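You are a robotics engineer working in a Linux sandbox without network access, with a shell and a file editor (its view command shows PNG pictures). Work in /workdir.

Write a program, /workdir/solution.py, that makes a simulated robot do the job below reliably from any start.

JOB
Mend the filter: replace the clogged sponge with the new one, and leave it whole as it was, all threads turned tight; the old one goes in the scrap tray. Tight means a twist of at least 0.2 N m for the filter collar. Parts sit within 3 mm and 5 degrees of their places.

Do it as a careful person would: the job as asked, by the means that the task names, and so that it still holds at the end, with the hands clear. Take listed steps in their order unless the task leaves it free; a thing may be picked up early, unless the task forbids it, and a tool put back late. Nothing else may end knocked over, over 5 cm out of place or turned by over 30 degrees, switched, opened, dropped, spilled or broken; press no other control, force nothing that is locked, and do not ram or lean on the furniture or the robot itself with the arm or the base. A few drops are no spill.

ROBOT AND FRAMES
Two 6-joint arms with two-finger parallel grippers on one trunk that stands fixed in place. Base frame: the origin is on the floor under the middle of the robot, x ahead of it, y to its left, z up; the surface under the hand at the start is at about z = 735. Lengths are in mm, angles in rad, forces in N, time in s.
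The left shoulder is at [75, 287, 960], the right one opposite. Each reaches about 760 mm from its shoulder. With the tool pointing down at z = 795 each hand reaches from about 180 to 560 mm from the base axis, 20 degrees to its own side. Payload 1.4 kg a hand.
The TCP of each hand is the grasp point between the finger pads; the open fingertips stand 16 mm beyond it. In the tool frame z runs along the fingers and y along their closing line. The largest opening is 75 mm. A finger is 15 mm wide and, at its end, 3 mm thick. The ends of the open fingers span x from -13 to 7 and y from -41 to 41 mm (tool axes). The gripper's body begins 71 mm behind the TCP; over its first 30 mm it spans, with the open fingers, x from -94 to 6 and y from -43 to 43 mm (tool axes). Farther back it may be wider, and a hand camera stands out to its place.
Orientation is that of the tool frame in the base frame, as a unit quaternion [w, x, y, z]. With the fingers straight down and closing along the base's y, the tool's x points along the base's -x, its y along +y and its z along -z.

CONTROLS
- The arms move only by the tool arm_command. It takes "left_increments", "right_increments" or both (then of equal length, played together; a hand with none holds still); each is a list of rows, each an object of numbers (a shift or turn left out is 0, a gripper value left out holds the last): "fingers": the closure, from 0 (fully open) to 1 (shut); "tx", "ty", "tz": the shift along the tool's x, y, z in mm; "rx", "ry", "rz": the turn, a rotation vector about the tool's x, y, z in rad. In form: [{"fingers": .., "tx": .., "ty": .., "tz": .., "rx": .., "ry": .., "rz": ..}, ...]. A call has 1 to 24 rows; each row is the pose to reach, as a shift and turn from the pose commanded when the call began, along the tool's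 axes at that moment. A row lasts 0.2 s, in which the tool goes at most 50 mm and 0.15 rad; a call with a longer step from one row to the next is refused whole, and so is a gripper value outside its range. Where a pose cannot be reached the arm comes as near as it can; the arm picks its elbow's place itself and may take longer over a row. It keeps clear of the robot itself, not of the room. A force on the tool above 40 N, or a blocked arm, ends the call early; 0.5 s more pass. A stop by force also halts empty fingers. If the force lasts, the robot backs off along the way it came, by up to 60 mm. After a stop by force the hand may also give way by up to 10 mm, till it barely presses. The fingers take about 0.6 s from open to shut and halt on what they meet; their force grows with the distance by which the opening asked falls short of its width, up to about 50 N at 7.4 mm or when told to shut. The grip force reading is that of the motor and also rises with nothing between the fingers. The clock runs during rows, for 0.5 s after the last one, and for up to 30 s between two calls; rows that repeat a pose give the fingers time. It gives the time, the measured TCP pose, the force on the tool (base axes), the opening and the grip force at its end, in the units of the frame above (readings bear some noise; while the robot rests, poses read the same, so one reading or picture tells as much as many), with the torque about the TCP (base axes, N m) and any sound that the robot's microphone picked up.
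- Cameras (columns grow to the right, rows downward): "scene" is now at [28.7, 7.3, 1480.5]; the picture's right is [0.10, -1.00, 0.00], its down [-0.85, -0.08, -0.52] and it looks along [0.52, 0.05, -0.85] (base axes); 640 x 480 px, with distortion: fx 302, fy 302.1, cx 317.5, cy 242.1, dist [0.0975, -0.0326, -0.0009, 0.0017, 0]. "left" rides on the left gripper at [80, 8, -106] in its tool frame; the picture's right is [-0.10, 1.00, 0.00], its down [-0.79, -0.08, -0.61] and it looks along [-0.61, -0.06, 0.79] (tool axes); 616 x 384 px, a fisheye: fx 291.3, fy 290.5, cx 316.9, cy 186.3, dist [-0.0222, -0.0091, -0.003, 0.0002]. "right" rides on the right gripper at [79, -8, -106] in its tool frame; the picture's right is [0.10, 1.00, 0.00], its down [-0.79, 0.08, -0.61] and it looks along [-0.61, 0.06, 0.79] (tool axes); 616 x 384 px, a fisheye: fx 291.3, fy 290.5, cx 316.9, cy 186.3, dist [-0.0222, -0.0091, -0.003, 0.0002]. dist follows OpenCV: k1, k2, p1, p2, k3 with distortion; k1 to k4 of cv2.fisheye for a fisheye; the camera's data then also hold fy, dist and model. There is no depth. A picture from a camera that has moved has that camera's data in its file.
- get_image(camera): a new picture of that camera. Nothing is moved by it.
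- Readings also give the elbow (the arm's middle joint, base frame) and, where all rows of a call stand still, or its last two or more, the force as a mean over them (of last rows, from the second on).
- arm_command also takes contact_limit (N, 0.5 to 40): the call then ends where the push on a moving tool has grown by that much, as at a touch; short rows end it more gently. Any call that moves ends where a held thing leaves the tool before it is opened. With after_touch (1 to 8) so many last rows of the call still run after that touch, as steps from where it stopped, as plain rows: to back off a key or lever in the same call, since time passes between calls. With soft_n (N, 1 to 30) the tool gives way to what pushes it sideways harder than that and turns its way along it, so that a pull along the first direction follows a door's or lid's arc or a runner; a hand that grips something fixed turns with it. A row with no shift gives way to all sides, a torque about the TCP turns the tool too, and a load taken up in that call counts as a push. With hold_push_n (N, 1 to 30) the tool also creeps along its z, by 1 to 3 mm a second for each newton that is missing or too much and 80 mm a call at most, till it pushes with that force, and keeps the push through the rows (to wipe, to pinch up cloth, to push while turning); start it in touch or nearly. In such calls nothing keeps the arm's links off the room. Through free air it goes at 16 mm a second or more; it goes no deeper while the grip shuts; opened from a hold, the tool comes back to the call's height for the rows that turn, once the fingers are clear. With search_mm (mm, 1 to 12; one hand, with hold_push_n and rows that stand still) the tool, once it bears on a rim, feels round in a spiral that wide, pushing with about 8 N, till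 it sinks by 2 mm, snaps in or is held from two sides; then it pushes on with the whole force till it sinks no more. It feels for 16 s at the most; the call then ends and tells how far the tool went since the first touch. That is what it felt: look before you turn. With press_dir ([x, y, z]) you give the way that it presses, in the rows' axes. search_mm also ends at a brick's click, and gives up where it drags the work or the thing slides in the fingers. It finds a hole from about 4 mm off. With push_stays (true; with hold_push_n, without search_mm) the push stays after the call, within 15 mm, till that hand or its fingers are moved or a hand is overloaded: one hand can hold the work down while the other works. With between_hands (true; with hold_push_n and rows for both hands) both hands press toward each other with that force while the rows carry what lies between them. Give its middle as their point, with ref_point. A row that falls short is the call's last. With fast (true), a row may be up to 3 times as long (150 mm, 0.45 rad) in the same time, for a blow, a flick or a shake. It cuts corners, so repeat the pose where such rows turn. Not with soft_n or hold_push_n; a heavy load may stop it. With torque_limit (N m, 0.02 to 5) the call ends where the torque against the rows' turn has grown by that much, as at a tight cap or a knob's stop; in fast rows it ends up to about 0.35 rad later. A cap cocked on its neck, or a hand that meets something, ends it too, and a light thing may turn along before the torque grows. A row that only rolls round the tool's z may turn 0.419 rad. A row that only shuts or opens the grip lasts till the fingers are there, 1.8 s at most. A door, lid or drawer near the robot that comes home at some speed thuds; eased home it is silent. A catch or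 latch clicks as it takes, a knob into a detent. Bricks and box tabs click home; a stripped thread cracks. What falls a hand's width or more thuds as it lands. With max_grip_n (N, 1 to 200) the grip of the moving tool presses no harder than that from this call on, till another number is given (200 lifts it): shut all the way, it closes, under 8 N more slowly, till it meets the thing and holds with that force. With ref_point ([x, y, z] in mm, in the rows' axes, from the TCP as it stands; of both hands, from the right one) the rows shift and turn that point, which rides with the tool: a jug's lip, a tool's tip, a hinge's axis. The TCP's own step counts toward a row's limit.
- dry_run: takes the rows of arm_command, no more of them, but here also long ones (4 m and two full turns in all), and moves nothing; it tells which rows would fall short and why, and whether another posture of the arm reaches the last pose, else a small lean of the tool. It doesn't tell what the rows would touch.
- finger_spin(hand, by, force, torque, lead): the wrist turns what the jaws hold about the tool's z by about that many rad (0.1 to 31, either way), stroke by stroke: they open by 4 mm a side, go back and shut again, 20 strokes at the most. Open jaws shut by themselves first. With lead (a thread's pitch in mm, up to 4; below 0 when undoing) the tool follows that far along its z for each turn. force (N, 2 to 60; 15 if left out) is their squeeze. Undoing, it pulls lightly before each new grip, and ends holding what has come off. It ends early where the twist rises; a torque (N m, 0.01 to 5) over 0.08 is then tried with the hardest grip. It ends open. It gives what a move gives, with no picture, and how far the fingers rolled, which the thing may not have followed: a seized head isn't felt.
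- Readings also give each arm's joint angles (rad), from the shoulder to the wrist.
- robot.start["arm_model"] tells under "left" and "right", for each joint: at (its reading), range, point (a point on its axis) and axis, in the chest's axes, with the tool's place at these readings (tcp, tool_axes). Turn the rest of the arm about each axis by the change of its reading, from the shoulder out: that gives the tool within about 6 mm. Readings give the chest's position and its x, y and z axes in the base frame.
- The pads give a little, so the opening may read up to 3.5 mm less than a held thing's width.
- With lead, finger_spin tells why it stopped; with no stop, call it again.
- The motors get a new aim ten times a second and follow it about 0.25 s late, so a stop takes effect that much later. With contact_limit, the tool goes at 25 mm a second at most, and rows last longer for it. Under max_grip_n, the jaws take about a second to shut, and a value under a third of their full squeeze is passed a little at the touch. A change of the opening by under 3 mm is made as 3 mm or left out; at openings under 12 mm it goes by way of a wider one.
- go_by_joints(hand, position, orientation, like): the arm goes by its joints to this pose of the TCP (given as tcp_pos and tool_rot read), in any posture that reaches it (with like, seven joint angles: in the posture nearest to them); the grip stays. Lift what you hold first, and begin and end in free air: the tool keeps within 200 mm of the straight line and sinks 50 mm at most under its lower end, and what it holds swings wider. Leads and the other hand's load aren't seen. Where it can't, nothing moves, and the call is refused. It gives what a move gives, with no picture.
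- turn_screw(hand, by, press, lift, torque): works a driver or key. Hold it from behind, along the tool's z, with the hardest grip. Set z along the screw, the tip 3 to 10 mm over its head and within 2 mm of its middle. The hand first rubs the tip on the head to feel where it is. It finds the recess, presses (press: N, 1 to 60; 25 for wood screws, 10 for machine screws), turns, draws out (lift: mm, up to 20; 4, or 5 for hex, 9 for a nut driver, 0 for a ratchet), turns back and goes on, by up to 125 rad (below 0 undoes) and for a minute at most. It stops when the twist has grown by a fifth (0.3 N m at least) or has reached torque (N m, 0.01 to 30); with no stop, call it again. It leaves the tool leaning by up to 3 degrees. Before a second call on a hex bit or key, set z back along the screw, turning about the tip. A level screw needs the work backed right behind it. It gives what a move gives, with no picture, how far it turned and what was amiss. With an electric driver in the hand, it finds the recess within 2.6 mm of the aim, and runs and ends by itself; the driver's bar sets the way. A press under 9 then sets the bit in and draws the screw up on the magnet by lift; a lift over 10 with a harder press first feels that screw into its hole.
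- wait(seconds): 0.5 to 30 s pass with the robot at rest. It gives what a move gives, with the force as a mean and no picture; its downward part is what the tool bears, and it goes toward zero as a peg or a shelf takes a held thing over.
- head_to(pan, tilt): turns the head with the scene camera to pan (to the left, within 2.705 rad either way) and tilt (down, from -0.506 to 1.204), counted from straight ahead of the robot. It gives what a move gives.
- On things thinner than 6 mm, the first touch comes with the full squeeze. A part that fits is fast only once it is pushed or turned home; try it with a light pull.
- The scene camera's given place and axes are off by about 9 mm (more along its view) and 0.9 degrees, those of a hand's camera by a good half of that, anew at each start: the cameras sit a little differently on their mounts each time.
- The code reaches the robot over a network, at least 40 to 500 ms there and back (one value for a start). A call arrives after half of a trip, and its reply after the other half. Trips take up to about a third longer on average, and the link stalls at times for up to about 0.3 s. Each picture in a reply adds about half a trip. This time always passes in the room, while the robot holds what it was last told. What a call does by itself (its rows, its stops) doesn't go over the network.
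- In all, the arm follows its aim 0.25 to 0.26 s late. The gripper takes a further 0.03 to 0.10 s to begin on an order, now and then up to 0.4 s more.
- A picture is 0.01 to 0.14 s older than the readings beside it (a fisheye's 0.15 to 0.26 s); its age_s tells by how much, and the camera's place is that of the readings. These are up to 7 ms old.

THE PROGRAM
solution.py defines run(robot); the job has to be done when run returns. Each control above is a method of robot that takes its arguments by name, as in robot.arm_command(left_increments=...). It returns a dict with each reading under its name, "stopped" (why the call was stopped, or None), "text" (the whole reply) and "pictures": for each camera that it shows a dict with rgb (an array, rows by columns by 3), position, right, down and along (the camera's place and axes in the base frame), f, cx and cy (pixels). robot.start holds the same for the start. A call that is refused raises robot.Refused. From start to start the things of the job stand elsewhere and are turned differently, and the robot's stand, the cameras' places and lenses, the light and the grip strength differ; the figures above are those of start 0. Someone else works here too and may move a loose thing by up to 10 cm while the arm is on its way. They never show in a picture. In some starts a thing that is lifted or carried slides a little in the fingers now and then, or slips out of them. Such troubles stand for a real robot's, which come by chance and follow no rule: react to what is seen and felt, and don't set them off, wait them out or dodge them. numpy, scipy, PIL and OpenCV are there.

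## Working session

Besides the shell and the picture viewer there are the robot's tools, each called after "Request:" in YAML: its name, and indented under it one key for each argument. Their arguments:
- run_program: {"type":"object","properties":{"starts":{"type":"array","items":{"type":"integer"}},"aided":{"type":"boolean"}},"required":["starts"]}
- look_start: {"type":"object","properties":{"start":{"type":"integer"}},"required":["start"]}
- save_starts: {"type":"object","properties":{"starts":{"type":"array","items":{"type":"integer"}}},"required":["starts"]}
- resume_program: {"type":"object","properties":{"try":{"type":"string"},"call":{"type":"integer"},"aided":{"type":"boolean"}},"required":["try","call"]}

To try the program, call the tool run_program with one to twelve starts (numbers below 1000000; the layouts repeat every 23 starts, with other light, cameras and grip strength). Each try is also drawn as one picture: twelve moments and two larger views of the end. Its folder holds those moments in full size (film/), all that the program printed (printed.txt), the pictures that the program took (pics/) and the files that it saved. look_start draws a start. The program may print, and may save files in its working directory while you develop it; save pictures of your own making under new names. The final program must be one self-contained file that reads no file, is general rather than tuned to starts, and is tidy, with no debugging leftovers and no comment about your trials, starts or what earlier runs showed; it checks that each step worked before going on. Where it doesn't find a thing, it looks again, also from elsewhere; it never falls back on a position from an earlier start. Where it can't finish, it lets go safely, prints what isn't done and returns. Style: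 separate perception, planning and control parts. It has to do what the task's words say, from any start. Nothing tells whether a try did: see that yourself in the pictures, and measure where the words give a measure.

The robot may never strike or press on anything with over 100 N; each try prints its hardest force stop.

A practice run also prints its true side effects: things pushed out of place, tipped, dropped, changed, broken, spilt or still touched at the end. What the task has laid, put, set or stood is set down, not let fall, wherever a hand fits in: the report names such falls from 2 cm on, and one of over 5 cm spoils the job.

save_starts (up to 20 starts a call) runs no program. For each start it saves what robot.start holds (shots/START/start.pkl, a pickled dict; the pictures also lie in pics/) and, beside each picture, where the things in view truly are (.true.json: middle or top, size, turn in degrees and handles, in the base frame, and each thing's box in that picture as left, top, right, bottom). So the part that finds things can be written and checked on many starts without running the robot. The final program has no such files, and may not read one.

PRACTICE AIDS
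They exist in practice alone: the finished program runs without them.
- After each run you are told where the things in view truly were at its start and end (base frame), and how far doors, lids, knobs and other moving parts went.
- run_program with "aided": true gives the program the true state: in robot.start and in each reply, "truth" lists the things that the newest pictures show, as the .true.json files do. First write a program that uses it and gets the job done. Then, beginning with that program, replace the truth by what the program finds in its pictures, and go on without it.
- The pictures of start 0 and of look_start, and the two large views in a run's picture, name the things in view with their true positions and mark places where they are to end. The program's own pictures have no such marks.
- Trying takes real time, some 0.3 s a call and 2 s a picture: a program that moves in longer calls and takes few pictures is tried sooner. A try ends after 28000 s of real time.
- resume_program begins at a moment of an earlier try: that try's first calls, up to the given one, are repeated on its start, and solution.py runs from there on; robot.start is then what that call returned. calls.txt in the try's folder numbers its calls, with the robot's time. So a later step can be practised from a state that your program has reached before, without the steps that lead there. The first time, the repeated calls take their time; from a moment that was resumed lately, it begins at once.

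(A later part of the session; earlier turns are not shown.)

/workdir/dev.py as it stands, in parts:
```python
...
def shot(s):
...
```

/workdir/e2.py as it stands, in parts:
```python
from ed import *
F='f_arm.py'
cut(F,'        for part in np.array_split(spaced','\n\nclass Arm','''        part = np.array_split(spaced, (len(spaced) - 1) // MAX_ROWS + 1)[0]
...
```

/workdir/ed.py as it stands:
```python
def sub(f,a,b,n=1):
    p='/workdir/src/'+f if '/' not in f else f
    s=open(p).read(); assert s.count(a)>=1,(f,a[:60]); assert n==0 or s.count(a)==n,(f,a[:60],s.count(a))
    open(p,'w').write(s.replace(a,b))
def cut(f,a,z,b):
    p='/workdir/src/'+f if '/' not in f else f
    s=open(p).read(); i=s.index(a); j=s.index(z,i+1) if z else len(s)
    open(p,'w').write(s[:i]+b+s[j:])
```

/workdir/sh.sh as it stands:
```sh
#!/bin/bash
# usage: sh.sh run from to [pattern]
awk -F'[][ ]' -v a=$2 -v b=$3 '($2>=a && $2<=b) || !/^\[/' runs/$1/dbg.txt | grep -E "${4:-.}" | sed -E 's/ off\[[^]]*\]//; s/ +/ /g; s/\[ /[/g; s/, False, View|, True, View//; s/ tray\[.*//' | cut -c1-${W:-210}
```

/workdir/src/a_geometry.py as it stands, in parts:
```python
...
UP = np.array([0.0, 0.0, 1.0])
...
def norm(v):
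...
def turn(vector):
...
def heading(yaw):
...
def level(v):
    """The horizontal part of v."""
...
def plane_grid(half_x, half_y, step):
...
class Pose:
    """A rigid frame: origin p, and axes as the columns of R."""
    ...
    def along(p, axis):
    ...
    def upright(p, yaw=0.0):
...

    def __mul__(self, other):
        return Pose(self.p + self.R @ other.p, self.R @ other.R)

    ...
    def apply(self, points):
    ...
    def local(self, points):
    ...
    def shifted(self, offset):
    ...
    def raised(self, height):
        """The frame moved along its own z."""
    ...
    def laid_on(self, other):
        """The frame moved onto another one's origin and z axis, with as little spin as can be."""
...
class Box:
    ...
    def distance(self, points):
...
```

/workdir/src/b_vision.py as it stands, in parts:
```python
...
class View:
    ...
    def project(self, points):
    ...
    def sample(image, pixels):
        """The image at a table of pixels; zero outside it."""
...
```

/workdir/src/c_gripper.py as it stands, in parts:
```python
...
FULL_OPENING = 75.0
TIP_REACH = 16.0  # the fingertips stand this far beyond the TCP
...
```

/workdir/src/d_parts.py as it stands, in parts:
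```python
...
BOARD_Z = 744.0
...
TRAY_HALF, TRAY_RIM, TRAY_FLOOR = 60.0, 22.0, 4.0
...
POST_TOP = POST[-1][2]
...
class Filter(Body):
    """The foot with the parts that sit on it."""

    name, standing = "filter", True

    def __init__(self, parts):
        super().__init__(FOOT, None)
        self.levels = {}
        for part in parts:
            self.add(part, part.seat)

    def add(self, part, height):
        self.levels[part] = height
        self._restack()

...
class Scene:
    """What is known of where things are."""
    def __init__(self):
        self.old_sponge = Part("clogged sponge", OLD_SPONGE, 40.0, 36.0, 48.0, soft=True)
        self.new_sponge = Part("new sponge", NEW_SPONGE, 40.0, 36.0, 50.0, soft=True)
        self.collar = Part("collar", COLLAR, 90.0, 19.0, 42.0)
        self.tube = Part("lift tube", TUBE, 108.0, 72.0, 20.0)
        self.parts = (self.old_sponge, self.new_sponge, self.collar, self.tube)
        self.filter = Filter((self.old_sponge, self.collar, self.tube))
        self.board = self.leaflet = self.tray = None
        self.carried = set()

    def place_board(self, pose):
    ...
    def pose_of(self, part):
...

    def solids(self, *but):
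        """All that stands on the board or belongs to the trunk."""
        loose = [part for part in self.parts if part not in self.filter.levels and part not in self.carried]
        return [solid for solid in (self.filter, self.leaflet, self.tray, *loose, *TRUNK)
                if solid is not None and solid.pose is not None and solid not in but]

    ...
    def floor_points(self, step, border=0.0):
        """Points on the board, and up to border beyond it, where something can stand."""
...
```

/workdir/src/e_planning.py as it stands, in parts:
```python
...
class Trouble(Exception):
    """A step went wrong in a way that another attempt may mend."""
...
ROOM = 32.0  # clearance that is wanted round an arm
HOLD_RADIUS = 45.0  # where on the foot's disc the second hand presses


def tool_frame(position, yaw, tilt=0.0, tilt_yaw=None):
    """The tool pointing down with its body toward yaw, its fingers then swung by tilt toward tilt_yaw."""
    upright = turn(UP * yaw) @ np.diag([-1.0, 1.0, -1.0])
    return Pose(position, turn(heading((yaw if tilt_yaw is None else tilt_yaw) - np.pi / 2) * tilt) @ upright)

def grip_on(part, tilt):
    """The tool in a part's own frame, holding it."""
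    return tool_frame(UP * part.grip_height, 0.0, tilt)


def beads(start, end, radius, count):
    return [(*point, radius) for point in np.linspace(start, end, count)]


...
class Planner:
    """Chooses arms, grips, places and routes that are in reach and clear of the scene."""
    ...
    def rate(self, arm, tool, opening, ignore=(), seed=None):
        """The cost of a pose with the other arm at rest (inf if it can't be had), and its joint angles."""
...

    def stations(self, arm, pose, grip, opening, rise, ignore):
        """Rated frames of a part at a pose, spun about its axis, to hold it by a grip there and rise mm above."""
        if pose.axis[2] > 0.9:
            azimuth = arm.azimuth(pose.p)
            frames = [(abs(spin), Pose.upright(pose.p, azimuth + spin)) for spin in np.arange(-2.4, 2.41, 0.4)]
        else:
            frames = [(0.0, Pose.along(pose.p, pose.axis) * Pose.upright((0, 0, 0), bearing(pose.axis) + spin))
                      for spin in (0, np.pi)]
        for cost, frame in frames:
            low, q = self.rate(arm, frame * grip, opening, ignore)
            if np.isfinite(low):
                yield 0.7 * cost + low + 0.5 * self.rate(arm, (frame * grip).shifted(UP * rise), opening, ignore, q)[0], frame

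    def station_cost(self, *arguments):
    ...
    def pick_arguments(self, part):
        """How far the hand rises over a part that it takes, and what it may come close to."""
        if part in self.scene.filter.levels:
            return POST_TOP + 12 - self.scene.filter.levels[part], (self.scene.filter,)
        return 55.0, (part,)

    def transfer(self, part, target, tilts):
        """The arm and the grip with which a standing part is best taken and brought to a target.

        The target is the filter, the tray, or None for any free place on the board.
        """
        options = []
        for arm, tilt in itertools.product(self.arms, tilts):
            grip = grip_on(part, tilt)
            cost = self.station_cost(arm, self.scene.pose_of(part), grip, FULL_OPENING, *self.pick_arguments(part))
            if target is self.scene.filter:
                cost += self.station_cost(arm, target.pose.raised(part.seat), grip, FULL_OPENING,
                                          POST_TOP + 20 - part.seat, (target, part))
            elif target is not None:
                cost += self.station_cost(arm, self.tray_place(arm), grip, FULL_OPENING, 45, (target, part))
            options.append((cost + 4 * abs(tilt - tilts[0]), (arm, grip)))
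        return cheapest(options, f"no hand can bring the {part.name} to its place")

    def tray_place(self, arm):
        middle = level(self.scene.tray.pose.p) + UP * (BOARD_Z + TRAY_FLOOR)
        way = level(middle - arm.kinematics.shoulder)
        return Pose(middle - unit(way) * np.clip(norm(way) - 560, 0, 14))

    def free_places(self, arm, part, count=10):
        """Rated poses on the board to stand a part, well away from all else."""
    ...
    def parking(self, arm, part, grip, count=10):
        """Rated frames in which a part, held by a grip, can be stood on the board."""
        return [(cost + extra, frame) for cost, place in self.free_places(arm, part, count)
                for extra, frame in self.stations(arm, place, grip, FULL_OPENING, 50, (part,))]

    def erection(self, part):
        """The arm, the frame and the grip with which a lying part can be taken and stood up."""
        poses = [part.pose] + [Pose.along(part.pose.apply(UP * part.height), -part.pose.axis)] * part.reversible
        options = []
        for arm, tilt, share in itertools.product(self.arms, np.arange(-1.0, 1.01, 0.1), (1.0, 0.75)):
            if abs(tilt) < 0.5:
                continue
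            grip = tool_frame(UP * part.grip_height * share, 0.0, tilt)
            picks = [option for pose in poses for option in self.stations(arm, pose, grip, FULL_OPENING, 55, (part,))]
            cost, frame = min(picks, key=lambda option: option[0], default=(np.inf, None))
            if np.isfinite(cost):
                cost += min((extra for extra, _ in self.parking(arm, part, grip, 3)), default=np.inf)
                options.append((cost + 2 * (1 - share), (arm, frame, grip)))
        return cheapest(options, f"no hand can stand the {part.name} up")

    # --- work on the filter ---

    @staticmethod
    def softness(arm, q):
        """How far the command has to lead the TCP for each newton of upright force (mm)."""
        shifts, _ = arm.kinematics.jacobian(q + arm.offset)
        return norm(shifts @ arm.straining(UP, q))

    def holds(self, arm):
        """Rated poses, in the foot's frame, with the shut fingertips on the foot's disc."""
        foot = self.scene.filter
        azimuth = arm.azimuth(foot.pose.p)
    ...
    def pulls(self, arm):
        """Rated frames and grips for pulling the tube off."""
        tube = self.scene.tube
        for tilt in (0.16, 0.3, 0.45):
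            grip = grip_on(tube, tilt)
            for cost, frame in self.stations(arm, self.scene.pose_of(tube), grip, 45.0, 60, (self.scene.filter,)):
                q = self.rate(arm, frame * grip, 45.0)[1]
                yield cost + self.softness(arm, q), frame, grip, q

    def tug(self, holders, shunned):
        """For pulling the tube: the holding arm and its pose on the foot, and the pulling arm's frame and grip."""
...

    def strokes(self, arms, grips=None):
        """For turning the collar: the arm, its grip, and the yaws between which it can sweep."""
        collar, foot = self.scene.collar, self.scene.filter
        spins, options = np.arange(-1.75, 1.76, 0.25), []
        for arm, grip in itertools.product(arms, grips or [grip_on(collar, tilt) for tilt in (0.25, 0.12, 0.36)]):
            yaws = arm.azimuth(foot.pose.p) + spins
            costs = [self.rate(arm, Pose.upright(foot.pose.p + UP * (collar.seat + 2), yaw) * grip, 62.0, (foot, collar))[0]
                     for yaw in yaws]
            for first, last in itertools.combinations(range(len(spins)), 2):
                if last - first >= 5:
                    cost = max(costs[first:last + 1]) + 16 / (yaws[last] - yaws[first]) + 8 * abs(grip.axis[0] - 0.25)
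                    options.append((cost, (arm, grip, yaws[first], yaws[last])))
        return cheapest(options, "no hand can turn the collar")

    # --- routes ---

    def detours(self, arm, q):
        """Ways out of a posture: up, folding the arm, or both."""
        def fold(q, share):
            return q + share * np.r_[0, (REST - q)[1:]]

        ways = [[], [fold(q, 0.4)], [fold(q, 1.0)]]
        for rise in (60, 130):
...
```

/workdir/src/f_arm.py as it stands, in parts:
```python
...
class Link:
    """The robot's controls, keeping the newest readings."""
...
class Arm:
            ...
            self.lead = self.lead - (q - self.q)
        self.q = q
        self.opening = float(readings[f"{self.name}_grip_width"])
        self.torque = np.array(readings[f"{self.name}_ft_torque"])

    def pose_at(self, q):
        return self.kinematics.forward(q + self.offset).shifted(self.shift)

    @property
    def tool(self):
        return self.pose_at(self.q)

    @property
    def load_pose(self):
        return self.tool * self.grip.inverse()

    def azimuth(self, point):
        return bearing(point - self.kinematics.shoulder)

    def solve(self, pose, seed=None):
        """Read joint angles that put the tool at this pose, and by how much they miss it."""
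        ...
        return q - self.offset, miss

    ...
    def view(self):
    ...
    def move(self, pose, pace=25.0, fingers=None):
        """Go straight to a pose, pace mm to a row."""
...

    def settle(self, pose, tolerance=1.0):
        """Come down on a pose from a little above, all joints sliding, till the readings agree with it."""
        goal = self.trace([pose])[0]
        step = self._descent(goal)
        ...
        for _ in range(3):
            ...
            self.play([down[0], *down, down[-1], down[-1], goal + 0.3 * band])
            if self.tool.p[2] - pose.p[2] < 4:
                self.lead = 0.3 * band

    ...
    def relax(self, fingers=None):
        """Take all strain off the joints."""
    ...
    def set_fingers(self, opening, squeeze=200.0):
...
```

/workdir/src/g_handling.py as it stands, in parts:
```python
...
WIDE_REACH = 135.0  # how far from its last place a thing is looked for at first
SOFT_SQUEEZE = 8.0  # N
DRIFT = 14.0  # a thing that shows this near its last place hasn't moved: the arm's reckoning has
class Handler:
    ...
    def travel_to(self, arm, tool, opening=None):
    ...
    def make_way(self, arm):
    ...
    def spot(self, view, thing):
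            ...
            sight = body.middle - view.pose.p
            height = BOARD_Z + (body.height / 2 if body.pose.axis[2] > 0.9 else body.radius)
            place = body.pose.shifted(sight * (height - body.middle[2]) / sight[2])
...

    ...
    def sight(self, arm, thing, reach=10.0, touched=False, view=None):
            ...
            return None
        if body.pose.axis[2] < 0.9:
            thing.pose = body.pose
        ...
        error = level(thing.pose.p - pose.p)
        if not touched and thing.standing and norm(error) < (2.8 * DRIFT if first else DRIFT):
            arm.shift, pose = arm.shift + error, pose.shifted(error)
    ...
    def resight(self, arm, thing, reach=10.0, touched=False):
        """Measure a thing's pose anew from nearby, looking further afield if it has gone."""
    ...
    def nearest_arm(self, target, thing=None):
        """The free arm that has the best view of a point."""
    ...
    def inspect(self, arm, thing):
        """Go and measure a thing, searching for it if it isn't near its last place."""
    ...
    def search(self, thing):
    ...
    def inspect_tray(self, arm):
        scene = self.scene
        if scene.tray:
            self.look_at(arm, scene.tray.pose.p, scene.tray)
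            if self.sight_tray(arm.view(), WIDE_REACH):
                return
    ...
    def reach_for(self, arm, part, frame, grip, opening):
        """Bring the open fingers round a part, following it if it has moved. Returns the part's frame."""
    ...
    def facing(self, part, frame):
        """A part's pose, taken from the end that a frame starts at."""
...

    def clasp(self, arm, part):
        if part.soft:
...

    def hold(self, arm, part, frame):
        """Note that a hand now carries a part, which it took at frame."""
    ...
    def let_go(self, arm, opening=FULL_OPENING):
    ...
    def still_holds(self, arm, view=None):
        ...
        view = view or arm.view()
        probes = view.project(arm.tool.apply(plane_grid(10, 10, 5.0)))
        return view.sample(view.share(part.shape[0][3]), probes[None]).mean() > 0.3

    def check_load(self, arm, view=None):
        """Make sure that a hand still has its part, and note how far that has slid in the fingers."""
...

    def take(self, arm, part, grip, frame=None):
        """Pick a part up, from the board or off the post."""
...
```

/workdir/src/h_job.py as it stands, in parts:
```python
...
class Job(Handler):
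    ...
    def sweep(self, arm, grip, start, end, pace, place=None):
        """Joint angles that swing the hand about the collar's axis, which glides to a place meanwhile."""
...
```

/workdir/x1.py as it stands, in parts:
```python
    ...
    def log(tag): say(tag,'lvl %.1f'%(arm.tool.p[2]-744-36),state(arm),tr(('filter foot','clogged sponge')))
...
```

```bash
cd /workdir && cat > an9.py <<'E'
from dev import *
import time
st,T=shot(1)
class Rb: start=st
link=Link(Rb); sc=Scene(); pl=Planner(sc,link.arms)
costs=[]
_ch=cheapest
def cheapest(o,f):
    o=list(o); costs.append(min([c for c,_ in o],default=np.inf)); return _ch(o,f)
for x in (200,240,280,340,400,440,470,500,530):
    row=[]
    for y in (0,80,160,240):
        sc.filter.pose=Pose((x,y,744.))
        out=[]
        for f in (lambda:pl.tug(link.arms,[]),lambda:pl.strokes(link.arms)):
            try: f()
            except Trouble: pass
            out.append(costs[-1])
        row.append('%5.1f/%5.1f (%3d %3d)'%(*out,np.hypot(x-75,y-287),np.hypot(x-75,y+287)))
    print(x,' | '.join(row),flush=True)
for s in range(23):
    _,T=shot(s); print(s,np.round(T['filter foot']['centre'][:2]),end='; ')
E
time ./py an9.py
```

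```text
Traceback (most recent call last):
  File "/workdir/an9.py", line 18, in <module>
    out.append(costs[-1])
               ~~~~~^^^^
IndexError: list index out of range

real	0m3.224s
user	0m2.856s
sys	0m0.120s
```

```bash
cd /workdir && sed -i 's/^for x in (200/import dev; dev.cheapest=cheapest\nfor x in (200/' an9.py && time ./py an9.py
```

```text
200   5.7/ 14.2 (313 313) |   6.2/ 14.2 (241 387) |   6.3/ 13.3 (178 464) |  10.8/ 12.2 (133 541)
240   5.3/ 12.6 (331 331) |   5.6/ 12.0 (264 402) |   6.9/ 11.5 (208 476) |   9.3/ 11.1 (171 552)
280   6.0/  5.7 (352 352) |   6.4/  5.7 (291 420) |   7.2/  5.6 (241 491) |   9.2/  5.7 (210 565)
340   6.5/  4.6 (390 390) |   7.2/  4.6 (336 452) |   7.7/  4.6 (293 519) |  10.3/  4.6 (269 589)
400   8.0/  4.6 (433 433) |   7.8/  4.6 (385 490) |   9.5/  4.6 (348 552) |  12.4/  4.6 (328 619)
440   9.8/  5.4 (464 464) |   9.4/  4.6 (419 517) |  10.7/  4.6 (386 577) |  14.5/  4.6 (368 641)
470  10.8/  9.2 (488 488) |  10.7/  4.6 (445 539) |  12.6/  4.6 (414 596) |  16.7/  4.6 (397 658)
500   inf/ 14.7 (512 512) |  12.6/  6.6 (472 561) |  14.1/  4.6 (443 616) |  20.3/  4.6 (427 677)
530   inf/  inf (537 537) |  14.8/ 10.9 (499 584) |  16.9/  6.4 (472 637) |  26.2/  4.8 (457 696)
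0 [433.  51.]; 1 [496.  22.]; 2 [335. -82.]; 3 [ 346. -112.]; 4 [ 437. -121.]; 5 [ 237. -197.]; 6 [244. 166.]; 7 [375.  20.]; 8 [418.  88.]; 9 [421.  16.]; 10 [ 393. -117.]; 11 [462.  46.]; 12 [382. -12.]; 13 [422. -53.]; 14 [ 432. -100.]; 15 [352.  97.]; 16 [401. -38.]; 17 [332. -52.]; 18 [472.  70.]; 19 [445.  -1.]; 20 [406.  11.]; 21 [343. -90.]; 22 [404. -49.]; 
real	2m15.570s
user	2m14.053s
sys	0m0.074s
```

```bash
cd /workdir && cat > an9.py <<'E'
from dev import *
import time,dev
st,T=shot(0)
class Rb: start=st
link=Link(Rb); sc=Scene(); pl=Planner(sc,link.arms)
print(link.arms[0].kinematics.limits.T)
t=T['airlift scrap']; Rb=turn(UP*np.radians(t['yaw']+90))
sc.place_board(Pose(np.r_[t['top'][:2],744]-Rb@(-50,180,0),Rb))
sc.filter.pose=Pose((600,300,744.))
arm=link.arms[1]
for part in (sc.new_sponge,sc.tube):
  print(part.name)
  # which upright grips can be set down, and which lying picks can be had
  tilts=np.arange(-1.2,1.21,0.2)
  print('tilts',tilts)
  for r in (280,370,460):
    p=arm.kinematics.shoulder*(1,1,0)+r*heading(0.3)+UP*744
    print('stand r',r,np.array([pl.station_cost(arm,Pose(p),grip_on(part,t),75.,50,(part,)) for t in tilts]).round(1))
  for r in (300,420,500,570):
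    p=arm.kinematics.shoulder*(1,1,0)+r*heading(0.3)+UP*744
    for k in (0,2,4,6,8):
        pose=Pose.along(p+UP*part.radius-heading(0.3+k*np.pi/8)*part.height/2,heading(0.3+k*np.pi/8))
        print('lie r',r,'axis',k,np.array([pl.station_cost(arm,pose,grip_on(part,t),75.,50,(part,)) for t in tilts]).round(1))
E
time ./py an9.py
```

```text
[[-2.58 -1.54  0.03 -1.54  0.03 -2.06]
 [ 3.02  2.06  3.05  1.54  3.11  2.06]]
new sponge
tilts [-1.2 -1.  -0.8 -0.6 -0.4 -0.2 -0.   0.2  0.4  0.6  0.8  1.   1.2]
stand r 280 [ inf  inf  inf  2.3  0.   0.   0.   0.   0.   0.3  0.6 14.3  inf]
stand r 370 [ inf  inf  inf  2.8  1.1  0.6  0.   0.   0.   0.   0.  13.4  inf]
stand r 460 [ inf  inf  inf  3.1  1.4  1.4  1.5  0.2  0.   0.   0.  13.4  inf]
lie r 300 axis 0 [inf inf inf inf inf inf inf inf inf inf inf inf 0.4]
lie r 300 axis 2 [inf inf inf inf inf inf inf inf inf inf inf 3.3 0. ]
lie r 300 axis 4 [0.  0.  2.7 inf inf inf inf inf inf inf inf 3.2 0. ]
lie r 300 axis 6 [ 0.   0.   4.1 24.9  inf  inf  inf  inf  inf  inf  inf  inf  inf]
lie r 300 axis 8 [0.  0.  5.6 inf inf inf inf inf inf inf inf inf inf]
lie r 420 axis 0 [inf inf inf inf inf inf inf inf inf inf inf inf inf]
lie r 420 axis 2 [inf inf inf inf inf inf inf inf inf inf inf inf inf]
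lie r 420 axis 4 [0.  0.  0.4 inf inf inf inf inf inf inf inf 3.4 0.4]
lie r 420 axis 6 [ 0.   0.   0.2 16.2  inf  inf  inf  inf  inf  inf  inf  inf  inf]
lie r 420 axis 8 [ 0.   0.   0.2 16.2  inf  inf  inf  inf  inf  inf  inf  inf  inf]
lie r 500 axis 0 [inf inf inf inf inf inf inf inf inf inf inf inf inf]
lie r 500 axis 2 [inf inf inf inf inf inf inf inf inf inf inf inf inf]
lie r 500 axis 4 [ 5.8  9.1  inf  inf  inf  inf  inf  inf  inf  inf  inf  inf 15.7]
lie r 500 axis 6 [ 0.4  0.   0.2 16.2  inf  inf  inf  inf  inf  inf  inf  inf  inf]
lie r 500 axis 8 [ 0.1  0.   0.2 16.2  inf  inf  inf  inf  inf  inf  inf  inf  inf]
lie r 570 axis 0 [inf inf inf inf inf inf inf inf inf inf inf inf inf]
lie r 570 axis 2 [inf inf inf inf inf inf inf inf inf inf inf inf inf]
lie r 570 axis 4 [inf inf inf inf inf inf inf inf inf inf inf inf inf]
lie r 570 axis 6 [ inf  5.2  1.8 16.2  inf  inf  inf  inf  inf  inf  inf  inf  inf]
lie r 570 axis 8 [10.5  1.1  0.2 16.2  inf  inf  inf  inf  inf  inf  inf  inf  inf]
lift tube
tilts [-1.2 -1.  -0.8 -0.6 -0.4 -0.2 -0.   0.2  0.4  0.6  0.8  1.   1.2]
stand r 280 [inf 4.5 0.9 0.7 0.  0.  0.  0.  0.  0.3 0.6 0.8 9.1]
stand r 370 [inf 4.7 1.3 1.1 0.8 0.1 0.  0.  0.  0.  0.  0.  7.1]
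stand r 460 [inf 4.8 1.4 1.4 1.4 1.4 1.2 0.  0.  0.  0.  0.  7. ]
lie r 300 axis 0 [inf inf inf inf inf inf inf inf inf inf inf inf inf]
lie r 300 axis 2 [ inf  inf  inf  inf  inf  inf  inf  inf  inf  inf  inf 12.6  inf]
lie r 300 axis 4 [ 1.7  1.6  inf  inf  inf  inf  inf  inf  inf  inf  inf 12.1  inf]
lie r 300 axis 6 [ 1.7  1.5 18.7  inf  inf  inf  inf  inf  inf  inf  inf  inf  inf]
lie r 300 axis 8 [ 1.7  3.1 25.6  inf  inf  inf  inf  inf  inf  inf  inf  inf  inf]
lie r 420 axis 0 [inf inf inf inf inf inf inf inf inf inf inf inf inf]
lie r 420 axis 2 [inf inf inf inf inf inf inf inf inf inf inf inf inf]
lie r 420 axis 4 [ 1.7  1.5  5.5  inf  inf  inf  inf  inf  inf  inf  inf 12.5  inf]
lie r 420 axis 6 [1.7 1.5 4.7 inf inf inf inf inf inf inf inf inf inf]
lie r 420 axis 8 [1.7 1.5 4.7 inf inf inf inf inf inf inf inf inf inf]
lie r 500 axis 0 [inf inf inf inf inf inf inf inf inf inf inf inf inf]
lie r 500 axis 2 [inf inf inf inf inf inf inf inf inf inf inf inf inf]
lie r 500 axis 4 [ 7.2 12.   inf  inf  inf  inf  inf  inf  inf  inf  inf  inf  inf]
lie r 500 axis 6 [1.7 1.5 4.7 inf inf inf inf inf inf inf inf inf inf]
lie r 500 axis 8 [1.7 1.5 4.7 inf inf inf inf inf inf inf inf inf inf]
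lie r 570 axis 0 [inf inf inf inf inf inf inf inf inf inf inf inf inf]
lie r 570 axis 2 [inf inf inf inf inf inf inf inf inf inf inf inf inf]
lie r 570 axis 4 [inf inf inf inf inf inf inf inf inf inf inf inf inf]
lie r 570 axis 6 [14.8  3.8  4.8  inf  inf  inf  inf  inf  inf  inf  inf  inf  inf]
lie r 570 axis 8 [4.7 1.5 4.7 inf inf inf inf inf inf inf inf inf inf]
real	0m10.275s
user	0m10.072s
sys	0m0.091s
```

```bash
cd /workdir && cat > an10.py <<'E'
import glob,pickle,numpy as np,sys
for d in sorted(glob.glob(sys.argv[1])):
    try: L=pickle.load(open(d+'/log.pkl','rb'))
    except Exception as e: continue
    last={};ev=[];t=0
    for i,(n,k,o) in enumerate(L):
        t=o.get('time',t)
        for th in o.get('truth',[]):
            if 'centre' not in th or th['name'] not in ('new sponge','scrap tray','filter foot','airlift scrap'): continue
            c=np.array(th['centre'])
            if th['name'] in last and np.linalg.norm((c-last[th['name']])[:2])>25 and abs(c[2]-last[th['name']][2])<4: ev.append((i,round(t),th['name'],(c-last[th['name']]).round().tolist()))
            last[th['name']]=c
    print(d[5:],round(t),ev[:4]) if ev else print(d[5:],round(t),end=' | ')
E
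./py an10.py 'runs/0*'; grep -c "left the tool" runs/020_start0/dbg.txt;  grep -n -E "=====|left the tool" runs/020_start0/dbg.txt | cut -c1-120
```

```text
004_start0 29 | 005_start0 96 | 005_start19 115 | 006_start0 182 | 006_start11 182 | 007_start0 34 | 007_start12 34 | 007_start19 21 | 008_start0 224 | 008_start12 207 | 008_start19 258 | 009_start0 60 | 010_start0 92 | 011_start0 110 | 012_start0 40 | 013_start0 53 | 014_start0 352 | 015_start0 219 [(69, 122, 'filter foot', [30.0, 27.0, 0.0]), (94, 160, 'filter foot', [-5.0, -28.0, 0.0])]
016_start0 13 | 016_start1 13 | 016_start10 9 | 016_start11 13 | 016_start2 10 | 016_start3 12 | 016_start4 10 | 016_start5 11 | 016_start6 10 | 016_start7 13 | 016_start8 11 | 016_start9 13 | 017_start13 36 | 017_start14 30 | 017_start15 29 | 017_start17 33 | 017_start18 35 | 017_start20 32 | 017_start21 32 | 017_start22 33 | 018_start0 520 | 018_start2 598 [(182, 412, 'filter foot', [38.0, 71.0, 0.0])]
018_start3 613 | 018_start4 644 | 019_start0 508 | 019_start1 12 | 019_start11 370 | 019_start18 601 [(139, 340, 'filter foot', [25.0, 85.0, 0.0]), (139, 340, 'scrap tray', [13.0, 27.0, 0.0])]
019_start2 489 [(52, 107, 'filter foot', [-16.0, 25.0, 0.0])]
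019_start6 446 | 020_start0 477 | 1
4:[121 265s] ===== 53.5 2.0
10:[130 279s] TEXT ['stopped in row 2 (left hand): the held thing left the tool; the commanded pose is now the measured 
26:[146 309s] ===== 0 2.0
45:[168 349s] ===== 0 4.0
66:[193 395s] ===== 55 1.0
85:[216 436s] ===== 0 1.0
```

```bash
cd /workdir && ./sh.sh 019_start2 26 60 | head -50
```

```text
[26 59s] = clasp(right, lift tube) r [330.8 -69.1 924.8] F[-0.2 -0.4 0.3] T[6 20 3] w21.0 g54.2
[27 61s] two r [330.9 -69.3 926.6] F[0. -1. -14.1] T[2 -16 -1] w21.0 g54.4 l [275.6 -65.2 772.1] F[-0.3 0.6 17.3] T[-13 -7 -2] w0.0 g36.4 foot[335,-82,805]y-124t0 tube[334,-82,895]y-124t0
[28 64s] two r [330.6 -70. 926.9] F[-0.9 -0.5 -15.7] T[-4 -21 -1] w21.0 g54.4 l [275.9 -65.2 772.2] F[-0.5 0.4 16.4] T[1 -11 -2] w0.0 g36.9 foot[335,-82,806]y-124t1 tube[334,-82,895]y-124t1
[29 66s] TEXT ['heard: pop']
[29 66s] two r [340.6 -63.6 964.9] F[-0.2 0.8 2.1] T[-5 7 0] w20.5 g54.1 l [276.3 -65.1 772.1] F[-0.1 -0.7 17.3] T[-12 -3 1] w0.0 g37.0 foot[336,-82,805]y-124t0 tube[346,-74,935]y-129t4
[33 70s] held lift tube w 20.5 q0.78 [-1.9 0.4 -0.1]/[2.6 -0.3] rel[11.7 8.2 191.9] true[10. 8. 191.] tube[346,-74,935]y-129t4
[33 70s] park(right)
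[35 78s] set_down(right, [258.3 62.4 744. ]/[0. 0.])
[37 82s] held lift tube w 20.5 q0.74 [-1.5 0.3 -0.7]/[2.7 0. ] rel[-76.5 131.5 77.1] true[-78. 128. 74.] tube[258,46,818]y-130t3
[42 90s] = set_down r [259.1 61. 863.4] F[0.2 1.6 -1.5] T[0 -3 1] w50.5 g0.1 foot[336,-82,805]y-125t0 new[443,-258,769]y96t0 collar[336,-82,842]y-125t0 tube[262,42,786]y-131t0 clogged[335,-82,809]y-125t0
[43 90s] = sight(right, lift tube, 24.00) ok Body([261. 66.2 745.1]/[-1.7 -4. ] m0.65 q0.71) -> [259.9 63.9 744.3] sh[-5.6 14.3] tube[262,42,786]y-131t0
[43 90s] remove_collar()
[43 90s] = strokes((left, right)) (right, [0. 0. 19.]/[14.2 0. ], -1.04, 2.46)
[43 90s] inspect(right, filter)
[45 93s] = sight(right, filter, 135.00) ok Body([335.4 -70.2 742.5]/[0.2 -0.4] m0.76 q0.82) -> [332.1 -68.4 743.3] sh[-10.6 16.3] foot[336,-82,805]y-125t0
[45 93s] = strokes(list) (right, [0. 0. 19.]/[14.2 0. ], -1.04, 2.46)
[47 99s] = sight(right, filter, 24.00) ok Body([333.7 -69.2 743.4]/[-0.7 0.3] m0.86 q0.79) -> [332.1 -68.4 743.7] sh[-8.6 16.6] foot[336,-82,805]y-125t0
[49 101s] = sight(right, filter, 15.00) ok Body([332.7 -66.6 743.7]/[-0.3 -0.1] m0.84 q0.77) -> [331.5 -67.1 743.8] sh[-8.6 16.6] foot[336,-82,805]y-125t0
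[49 101s] level collar 90.26 m0.80 q0.56 [0.4 0.7 90.3] foot[336,-82,805]y-125t0 collar[336,-82,842]y-125t0
[51 106s] = settle([331.5 -67.1 853.1]/[7.1 -12.3], 1.80) err [0.7 0.4 -0.5] 0.009
[52 107s] TROUBLE in clasp : the fingers missed the collar
[52 107s] recover()
[54 110s] remove_collar()
[54 110s] = strokes((left, right)) (right, [0. 0. 19.]/[14.2 0. ], -1.04, 2.46)
[54 110s] inspect(right, filter)
[56 116s] = sight(right, filter, 135.00) ok Body([315.1 -38.9 742.9]/[0.2 -0.1] m0.76 q0.82) -> [316.4 -38.6 743.3] sh[-8.6 16.6] foot[320,-57,805]y-175t0
[56 116s] = strokes(list) (right, [0. 0. 19.]/[14.2 0. ], -0.95, 2.55)
[58 120s] = sight(right, filter, 24.00) ok Body([316.1 -40.4 745. ]/[-0.1 0.2] m0.85 q0.78) -> [316.4 -38.6 744.7] sh[-8.2 17.8] foot[320,-57,805]y-175t0
[60 122s] = sight(right, filter, 15.00) ok Body([317.2 -38.2 744.1]/[0. 0.1] m0.84 q0.76) -> [317.2 -38.2 744.1] sh[-8.2 17.8] foot[320,-57,805]y-175t0
[60 122s] level collar 90.63 m0.81 q0.56 [-0.4 0.1 90.6] foot[320,-57,805]y-175t0 collar[320,-57,842]y-175t0
```

```bash
cd /workdir && ./py lg.py 019_start2 49 55 right foot collar | cut -c1-260; ./py mont.py 2 0.8 runs/019_start2/im_049.jpg runs/019_start2/im_056.jpg
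```

```text
49 get_image {'camera': 'right'} filter foot[336, -82, 805]y-125t0 filter collar[336, -82, 842]y-125t0
50 arm {'right_increments': 8} f None t103.5 [336.7 -84.9 852. ] w 59.5 g 0.1 F [ 0.5 -0.7  1.2] T [3. 3. 0.]  filter foot[336, -82, 805]y-125t0 filter collar[336, -82, 842]y-125t0
51 arm {'right_increments': 8} f None t105.7 [338.9 -83.  850.9] w 59.5 g 0.1 F [-1.1 -2.7  0. ] T [5. 2. 1.]  filter foot[336, -82, 805]y-125t0 filter collar[336, -82, 842]y-125t0
52 arm {'right_increments': 2, 'max_grip_n': 200.0} f 1.0 t107.3 [339.6 -85.5 851. ] w 0.0 g 41.9 F [-1.4 -1.7 -0.2] T [-1. -2.  3.]  filter foot[320, -57, 805]y-175t0 filter collar[320, -57, 842]y-175t0
53 arm {'right_increments': 2} f None t108.3 [339.7 -85.9 851.2] w 0.0 g 41.7 F [-1.  -0.5  0. ] T [ 0. -2.  4.]  filter foot[320, -57, 805]y-175t0 filter collar[320, -57, 842]y-175t0
54 arm {'right_increments': 8} f None t110.5 [342.1 -84.7 895.9] w 0.0 g 41.7 F [ 1.4 -0.1 -0.8] T [ 2. -1.  5.]  filter foot[320, -57, 805]y-175t0 filter collar[320, -57, 842]y-175t0
55 arm {'right_increments': 20} f 0.0 t115.5 [ 276.6 -125.6  981.3] w 75.0 g 0.0 F [0.8 0.7 0.2] T [-8.  3. -2.]  filter foot[320, -57, 805]y-175t0 filter collar[320, -57, 842]y-175t0
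```

View /workdir/tmp/m.png

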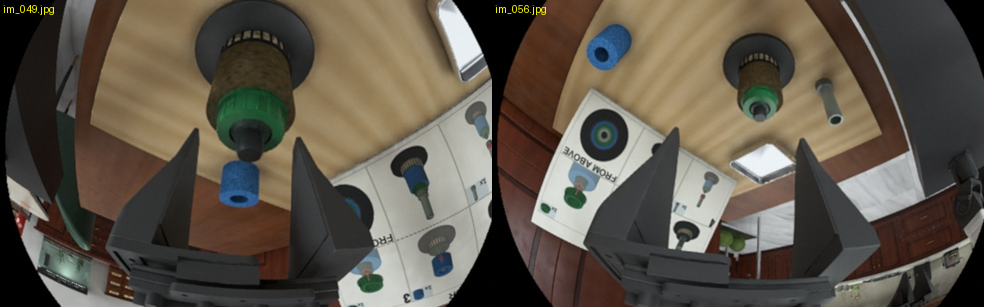

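```bash
cd /workdir && cp -r src old/src_1228a && cat > e1.py <<'E'
from ed import *
# ---- parts
sub('d_parts.py','''    @property
    def standing(self):
        return self.pose.axis[2] > 0.9

    @property
    def reversible(self):''','''    @property
    def reversible(self):''')
sub('a_geometry.py','''    def __mul__(self, other):''','''    @property
    def standing(self):
        return self.axis[2] > 0.9

    def __mul__(self, other):''')
sub('d_parts.py','''    name, standing = "filter", True
''','''    name, soft, reversible = "filter", False, False
''')
sub('d_parts.py','''    def add(self, part, height):
        self.levels[part] = height''','''    @property
    def handle(self):
        """The height and the width at which it can be gripped as a whole."""
        return max([(self.levels[part] + part.grip_height, part.grip_width) for part in self.levels if not part.soft],
                   default=(113.0, 21.0))

    def add(self, part, height):
        self.levels[part] = height''')
sub('d_parts.py','40.0, 36.0, 48.0, soft=True','40.0, 36.0, 55.0, soft=True')
sub('d_parts.py','40.0, 36.0, 50.0, soft=True','40.0, 36.0, 55.0, soft=True')
sub('d_parts.py','''    def solids(self, *but):''','''    def host_of(self, part):
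        return self.filter if part in self.filter.levels else part

    def in_tray(self, part):
        if self.tray is None or part in self.filter.levels or part in self.carried or part.pose is None:
            return False
        x, y, z = self.tray.pose.local(part.middle)
        return max(abs(x), abs(y)) < TRAY_HALF - 20 and z < 32

    def solids(self, *but):''')
# ---- planning
cut('e_planning.py','def grip_on(','def beads(','''def grip_at(height, tilt):
    """The tool in a part's own frame, with the part's axis well within the pads."""
    return tool_frame((-3.5, 0, height), 0.0, tilt)


''')
sub('e_planning.py','''        if pose.axis[2] > 0.9:
            azimuth''','''        if pose.standing:
            azimuth''')
sub('e_planning.py','return POST_TOP + 12 - self.scene.filter.levels[part]','return POST_TOP + 22 - self.scene.filter.levels[part]')
cut('e_planning.py','    def transfer(','    def tray_place(','''    def transfer(self, part, tilts):
        """The arm and the grip with which a part is best taken and brought to where it belongs, or None."""
        scene, best, least = self.scene, None, np.inf
        if not scene.pose_of(part).standing:
            return None
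        for arm, tilt in itertools.product(self.arms, tilts):
            grip = grip_at(part.grip_height, tilt)
            cost = 4 * abs(tilt - tilts[0]) + self.station_cost(arm, scene.pose_of(part), grip, *self.pick_arguments(part))
            if cost < least:
                cost += min((extra for extra, _ in self.deliveries(arm, part, grip)), default=np.inf)
            if cost < least:
                best, least = (arm, grip), cost
        return best

    def deliveries(self, arm, part, grip):
        """Rated frames in which a part, held by a grip, is brought to where it belongs."""
        scene = self.scene
        if part is scene.old_sponge:
            return self.stations(arm, self.tray_place(arm), grip, 45, (scene.tray, part))
        seat = scene.filter.pose.raised(part.seat)
        if part is scene.collar:
            return [(cost + self.rate(arm, Pose.upright(seat.p + UP * 55, high) * grip, 62.0, (scene.filter, part))[0],
                     Pose.upright(seat.p, high)) for cost, (_, high) in sorted(self.sweeps(arm, grip))[:12]]
        return self.stations(arm, seat, grip, POST_TOP + 25 - part.seat, (scene.filter, part))

''')
sub('e_planning.py','''    def stations(self, arm, pose, grip, opening, rise, ignore):''','''    def stations(self, arm, pose, grip, rise, ignore, opening=FULL_OPENING):''')
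sub('e_planning.py','''self.stations(arm, place, grip, FULL_OPENING, 50, (part,))]''','''self.stations(arm, place, grip, 50, (part,))]''')
cut('e_planning.py','    def erection(','    # --- work on the filter','''    def landings(self, arm, part, grip, lying):
        """Rated frames in which to leave a part: upright, leaning so little that it rocks upright, or handily lying."""
        topple = np.arctan2(part.radius, part.height / 2)
        for cost, place in self.free_places(arm, part, 3):
            for lean in np.array([0, 0.28, 0.55] if lying else [0]) * topple * np.sign(grip.axis[0]):
                leaning = Pose(UP * part.radius * abs(np.sin(lean)), turn((0, lean, 0)))
                for extra, frame in self.stations(arm, place, leaning * grip, 50, (part,)):
                    yield cost + extra + 3 * abs(lean) / topple, frame * leaning
            for away in (-1.9, 1.9, np.pi) if lying else ():
                axis = heading(arm.azimuth(place.p) + away)
                pose = Pose.along(place.p + UP * part.radius - axis * part.height / 2, axis)
                for extra, frame in self.stations(arm, pose, grip, 50, (part,)):
                    yield cost + extra + 18, frame

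    def rearrangement(self, part):
        """For a part that lies or is hard to get at: the arm and grip to move it with, and its frames from and to."""
        pose = self.scene.pose_of(part)
        if pose.standing:
            poses, heights, tilts = [pose], [part.grip_height], np.arange(-0.9, 1.1, 0.15)
        else:
            poses = [pose] + [Pose.along(pose.apply(UP * part.height), -pose.axis)] * part.reversible
            heights, tilts = (0.55 * part.height, 0.78 * part.height), np.outer((-1, 1), np.arange(0.7, 2.4, 0.15)).ravel()
        picks = []
        for arm, height, tilt in itertools.product(self.arms, heights, tilts):
            grip = grip_at(height, tilt)
            cost, frame = min((option for pose in poses for option in self.stations(arm, pose, grip, *self.pick_arguments(part))),
                              key=lambda option: option[0], default=(np.inf, None))
            picks.append((cost + 1.5 * abs(tilt), arm, grip, frame))
        options = [(np.inf, None)]
        for cost, arm, grip, frame in sorted(picks, key=lambda option: option[0]):
            if cost < min(option[0] for option in options) - 2:
                options += [(cost + extra, (arm, grip, frame, landing))
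                            for extra, landing in self.landings(arm, part, grip, not pose.standing)]
        return cheapest(options, f"no hand can get at the {part.name}")

''')
sub('e_planning.py','''    @staticmethod
    def softness(''','''    def overreach(self, points):
        """By how much a filter at these points is too far off for both hands to work on it."""
        reach = [np.linalg.norm(level(points - arm.kinematics.shoulder), axis=-1) for arm in self.arms]
        return np.maximum(np.minimum(*reach) - 480, np.maximum(*reach) - 610)

    def removal(self):
        """For bringing the filter nearer: the arm, its grip, the filter's frame, and the way to a free place."""
        foot = self.scene.filter
        ways = level(self.scene.floor_points(10.0, -60.0) - foot.pose.p)
        room = np.min([solid.distance(foot.pose.p + share * ways + UP * 5) for solid in self.scene.solids(foot)
                       for share in (0.5, 1.0)], axis=0)
        way = ways[np.argmin(np.linalg.norm(ways, axis=1) + 4 * np.maximum(self.overreach(foot.pose.p + ways) + 20, 0)
                             + 2 * np.maximum(85 - room, 0))]
        options = []
        for arm, tilt in itertools.product(self.arms, np.arange(0.2, 1.0, 0.12)):
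            grip = grip_at(foot.handle[0], tilt)
            options += [(cost + 3 * tilt + self.rate(arm, frame.shifted(way) * grip, FULL_OPENING, (foot,))[0], (arm, grip, frame, way))
                        for cost, frame in self.stations(arm, foot.pose, grip, 50, (foot,))]
        return cheapest(options, "the filter is out of reach")

    @staticmethod
    def softness(''')
sub('e_planning.py','grip = grip_on(tube, tilt)','grip = grip_at(tube.grip_height, tilt)')
sub('e_planning.py','grip, 45.0, 60, (self.scene.filter,)):','grip, 60, (self.scene.filter,), 45.0):')
cut('e_planning.py','    def strokes(','    # --- routes','''    def sweeps(self, arm, grip):
        """Rated pairs of yaws between which a hand can swing the collar."""
        collar, foot = self.scene.collar, self.scene.filter
        yaws = arm.azimuth(foot.pose.p) + np.arange(-1.75, 1.76, 0.25)
        costs = [self.rate(arm, Pose.upright(foot.pose.p + UP * (collar.seat + 2), yaw) * grip, 62.0, (foot, collar))[0]
                 for yaw in yaws]
        return [(max(costs[first:last + 1]) + 16 / (yaws[last] - yaws[first]), (yaws[first], yaws[last]))
                for first, last in itertools.combinations(range(len(yaws)), 2) if last - first >= 5]

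    def strokes(self, arms):
        """For turning the collar: the arm, its grip, and the yaws between which it can sweep."""
        options = []
        for arm, tilt in itertools.product(arms, COLLAR_TILTS):
            grip = grip_at(self.scene.collar.grip_height, tilt)
            options += [(cost + 8 * abs(tilt - COLLAR_TILTS[0]), (arm, grip, *yaws)) for cost, yaws in self.sweeps(arm, grip)]
        return cheapest(options, "no hand can turn the collar")

''')
sub('e_planning.py','''HOLD_RADIUS = 45.0  # where on the foot's disc the second hand presses
''','''HOLD_RADIUS = 45.0  # where on the foot's disc the second hand presses
# Tilts of the hand with which each part may be held, the best first.
COLLAR_TILTS = (0.25, 0.12, 0.36)
TUBE_TILTS = (0.18, 0.3, 0.45)
SPONGE_TILTS = (0.25, 0.4, 0.55, 0.7, 0.85, 0.1)
''')
sub('e_planning.py','for tilt in (0.16, 0.3, 0.45):','for tilt in TUBE_TILTS:')
# ---- arm
sub('f_arm.py','''    def settle(self, pose, tolerance=1.0):
        """Come down on a pose from a little above, all joints sliding, till the readings agree with it."""''','''    def settle(self, pose, tolerance=1.0, blocked=12.0):
        """Come down on a pose from a little above, all joints sliding, till the readings agree with it.

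        A tool that stays more than blocked mm over the pose is taken to rest on something and isn't driven harder.
        """''')
sub('f_arm.py','if self.tool.p[2] - pose.p[2] < 4:','if self.tool.p[2] - pose.p[2] < blocked:')
# ---- handling
sub('g_handling.py','SOFT_SQUEEZE = 8.0  # N','SOFT_SQUEEZE = 2.0  # N; any harder, and a sponge pinches the post')
sub('g_handling.py','body.pose.axis[2] > 0.9','body.pose.standing',2)
sub('g_handling.py','if body.pose.axis[2] < 0.9:','if not body.pose.standing:')
sub('g_handling.py','thing.standing and','thing.pose.standing and')
sub('g_handling.py','''        scene = self.scene
        host = scene.filter if part in scene.filter.levels else part
        rise = (part.height if frame.axis[2] > 0.9 else 2 * part.radius) + TIP_REACH + 18 - ((frame * grip).p - frame.p)[2]
''','''        host = self.scene.host_of(part)
        rise = (part.height if frame.standing else part.radius) + TIP_REACH + 18 - ((frame * grip).p - frame.p)[2]
''')
cut('g_handling.py','    def clasp(','    def hold(','''    def clasp(self, arm, part, width=None):
        if part.soft:
            arm.set_fingers(part.grip_width, SOFT_SQUEEZE)
            return
        arm.set_fingers(0.0)
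        if abs(arm.opening - (width or part.grip_width)) > 9:
            raise Trouble(f"the fingers missed the {part.name}")

''')
sub('g_handling.py','''        probes = view.project(arm.tool.apply(plane_grid(10, 10, 5.0)))
        return view.sample(view.share(part.shape[0][3]), probes[None]).mean() > 0.3
''','''        probes = view.project(arm.tool.apply([plane_grid(10, 10, 5.0) + UP * depth for depth in (0, TIP_REACH)]))
        return view.sample(view.share(part.shape[0][3]), probes).mean(axis=1).max() > 0.3
''')
cut('g_handling.py','    def take(',None,'''    def clear_post(self, arm):
        """Lift the carried part till it is well over the post."""
        for _ in range(3):
            short = self.scene.filter.pose.p[2] + POST_TOP + 14 - arm.load_pose.p[2]
            if short > 0:
                arm.move(arm.tool.shifted(UP * (short + 13)), 7.0)
            self.check_load(arm)
            if arm.load_pose.p[2] > self.scene.filter.pose.p[2] + POST_TOP + 12:
                return
        raise Trouble(f"the {arm.load.name} doesn't come off the post")

    def take(self, arm, part, grip, frame=None):
        """Pick a part up, from the board or off the post."""
        scene = self.scene
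        on_post = part in scene.filter.levels
        rise, ignore = self.planner.pick_arguments(part)
        frame = frame or cheapest(self.planner.stations(arm, scene.pose_of(part), grip, rise, ignore),
                                  f"the {part.name} is out of reach")
        self.make_way(arm)
        frame = self.reach_for(arm, part, frame, grip, min(FULL_OPENING, part.grip_width + 30))
        self.clasp(arm, part)
        self.hold(arm, part, frame)
        if on_post:
            return self.clear_post(arm)
        arm.move(arm.tool.shifted(UP * rise), 7.0)
        self.check_load(arm)

    def rearrange(self, part):
        """Stand up a part that lies, or move one to where it is easier to take."""
        arm, grip, frame, landing = self.planner.rearrangement(part)
        self.inspect(arm, self.scene.host_of(part))
        self.take(arm, part, grip, frame.laid_on(self.facing(part, frame)))
        self.set_down(arm, landing)
        self.resight(arm, part, 40.0, touched=True)

    def fetch(self, part, tilts):
        """Have a hand hold a part upright, by a grip with which it can deliver it. Returns that arm."""
        scene = self.scene
        for _ in range(5):
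            if self.carrier(part):
                return self.carrier(part)
            if scene.pose_of(part) is None:
                self.search(part)
            host, plan = scene.host_of(part), self.planner.transfer(part, tilts)
            arm = plan[0] if plan else self.nearest_arm(host.middle, host)
            self.inspect(arm, host)
            plan = self.planner.transfer(part, tilts)
            if plan is None:
                self.rearrange(part)
            else:
                if plan[0] is not arm:
                    self.inspect(plan[0], host)
                self.take(plan[0], part, plan[1])
        raise Trouble(f"the {part.name} couldn't be picked up")

    def carrier(self, part):
        return next((arm for arm in self.arms if arm.load is part), None)

    # --- setting down ---

    def set_down(self, arm, frame, rise=35.0):
        """Leave the carried part at a frame on the board or in the tray, and draw the hand away."""
        part = arm.load
        self.travel_to(arm, (frame * arm.grip).shifted(UP * rise))
        self.check_load(arm)
        arm.move((frame * arm.grip).shifted(UP * 14), 10.0)
        arm.move((frame * arm.grip).shifted(-UP * 5), 3.0)
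        arm.relax()
        self.let_go(arm, min(FULL_OPENING, part.grip_width + 30))
        if frame.axis[2] > 0.5:
            part.pose = Pose(level(part.pose.p) + UP * min(frame.p[2], BOARD_Z + TRAY_FLOOR))
        top = max(part.pose.apply(UP * part.height)[2], BOARD_Z + 2 * part.radius)
        arm.move(arm.tool.shifted(UP * (top + TIP_REACH + 20 - arm.tool.p[2])), 12.0)

    def park(self, arm):
        """Stand the carried part on a free place of the board."""
        part = arm.load
        self.make_way(arm)
        self.set_down(arm, cheapest(self.planner.parking(arm, part, arm.grip) or self.planner.landings(arm, part, arm.grip, True),
                                    f"there is no room for the {part.name}"))
        self.resight(arm, part, 24.0, touched=True)
''')
E
./py e1.py && grep -n "grip_on\|\.standing\|stations(" src/*.py | cut -c1-170
```

```text
src/e_planning.py:161:    def stations(self, arm, pose, grip, rise, ignore, opening=FULL_OPENING):
src/e_planning.py:163:        if pose.standing:
src/e_planning.py:175:        return min((cost for cost, _ in self.stations(*arguments)), default=np.inf)
src/e_planning.py:186:        if not scene.pose_of(part).standing:
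src/e_planning.py:201:            return self.stations(arm, self.tray_place(arm), grip, 45, (scene.tray, part))
src/e_planning.py:206:        return self.stations(arm, seat, grip, POST_TOP + 25 - part.seat, (scene.filter, part))
src/e_planning.py:226:                for extra, frame in self.stations(arm, place, grip, 50, (part,))]
src/e_planning.py:234:                for extra, frame in self.stations(arm, place, leaning * grip, 50, (part,)):
src/e_planning.py:239:                for extra, frame in self.stations(arm, pose, grip, 50, (part,)):
src/e_planning.py:245:        if pose.standing:
src/e_planning.py:253:            cost, frame = min((option for pose in poses for option in self.stations(arm, pose, grip, *self.pick_arguments(part))),
src/e_planning.py:260:                            for extra, landing in self.landings(arm, part, grip, not pose.standing)]
src/e_planning.py:282:                        for cost, frame in self.stations(arm, foot.pose, grip, 50, (foot,))]
src/e_planning.py:313:            for cost, frame in self.stations(arm, self.scene.pose_of(tube), grip, 60, (self.scene.filter,), 45.0):
src/g_handling.py:71:            height = BOARD_Z + (body.height / 2 if body.pose.standing else body.radius)
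src/g_handling.py:73:            thing.pose = Pose(level(place.p) + UP * BOARD_Z) if body.pose.standing else place
src/g_handling.py:90:        if not body.pose.standing:
src/g_handling.py:97:        if not touched and thing.pose.standing and norm(error) < (2.8 * DRIFT if first else DRIFT):
src/g_handling.py:176:        rise = (part.height if frame.standing else part.radius) + TIP_REACH + 18 - ((frame * grip).p - frame.p)[2]
src/g_handling.py:263:        frame = frame or cheapest(self.planner.stations(arm, scene.pose_of(part), grip, rise, ignore),
src/h_job.py:91:            if part.standing:
src/h_job.py:94:                if part.standing and choose()[0] is arm:
src/h_job.py:98:                if not part.standing:
src/h_job.py:302:        self.set_down(arm, cheapest(self.planner.stations(arm, self.planner.tray_place(arm), arm.grip, FULL_OPENING, 45,
src/h_job.py:341:        frame = cheapest(self.planner.stations(arm, scene.filter.pose.raised(sponge.seat), arm.grip, FULL_OPENING,
src/h_job.py:384:        frame = cheapest(self.planner.stations(arm, scene.filter.pose.raised(tube.seat), arm.grip, 45.0, 45,
```

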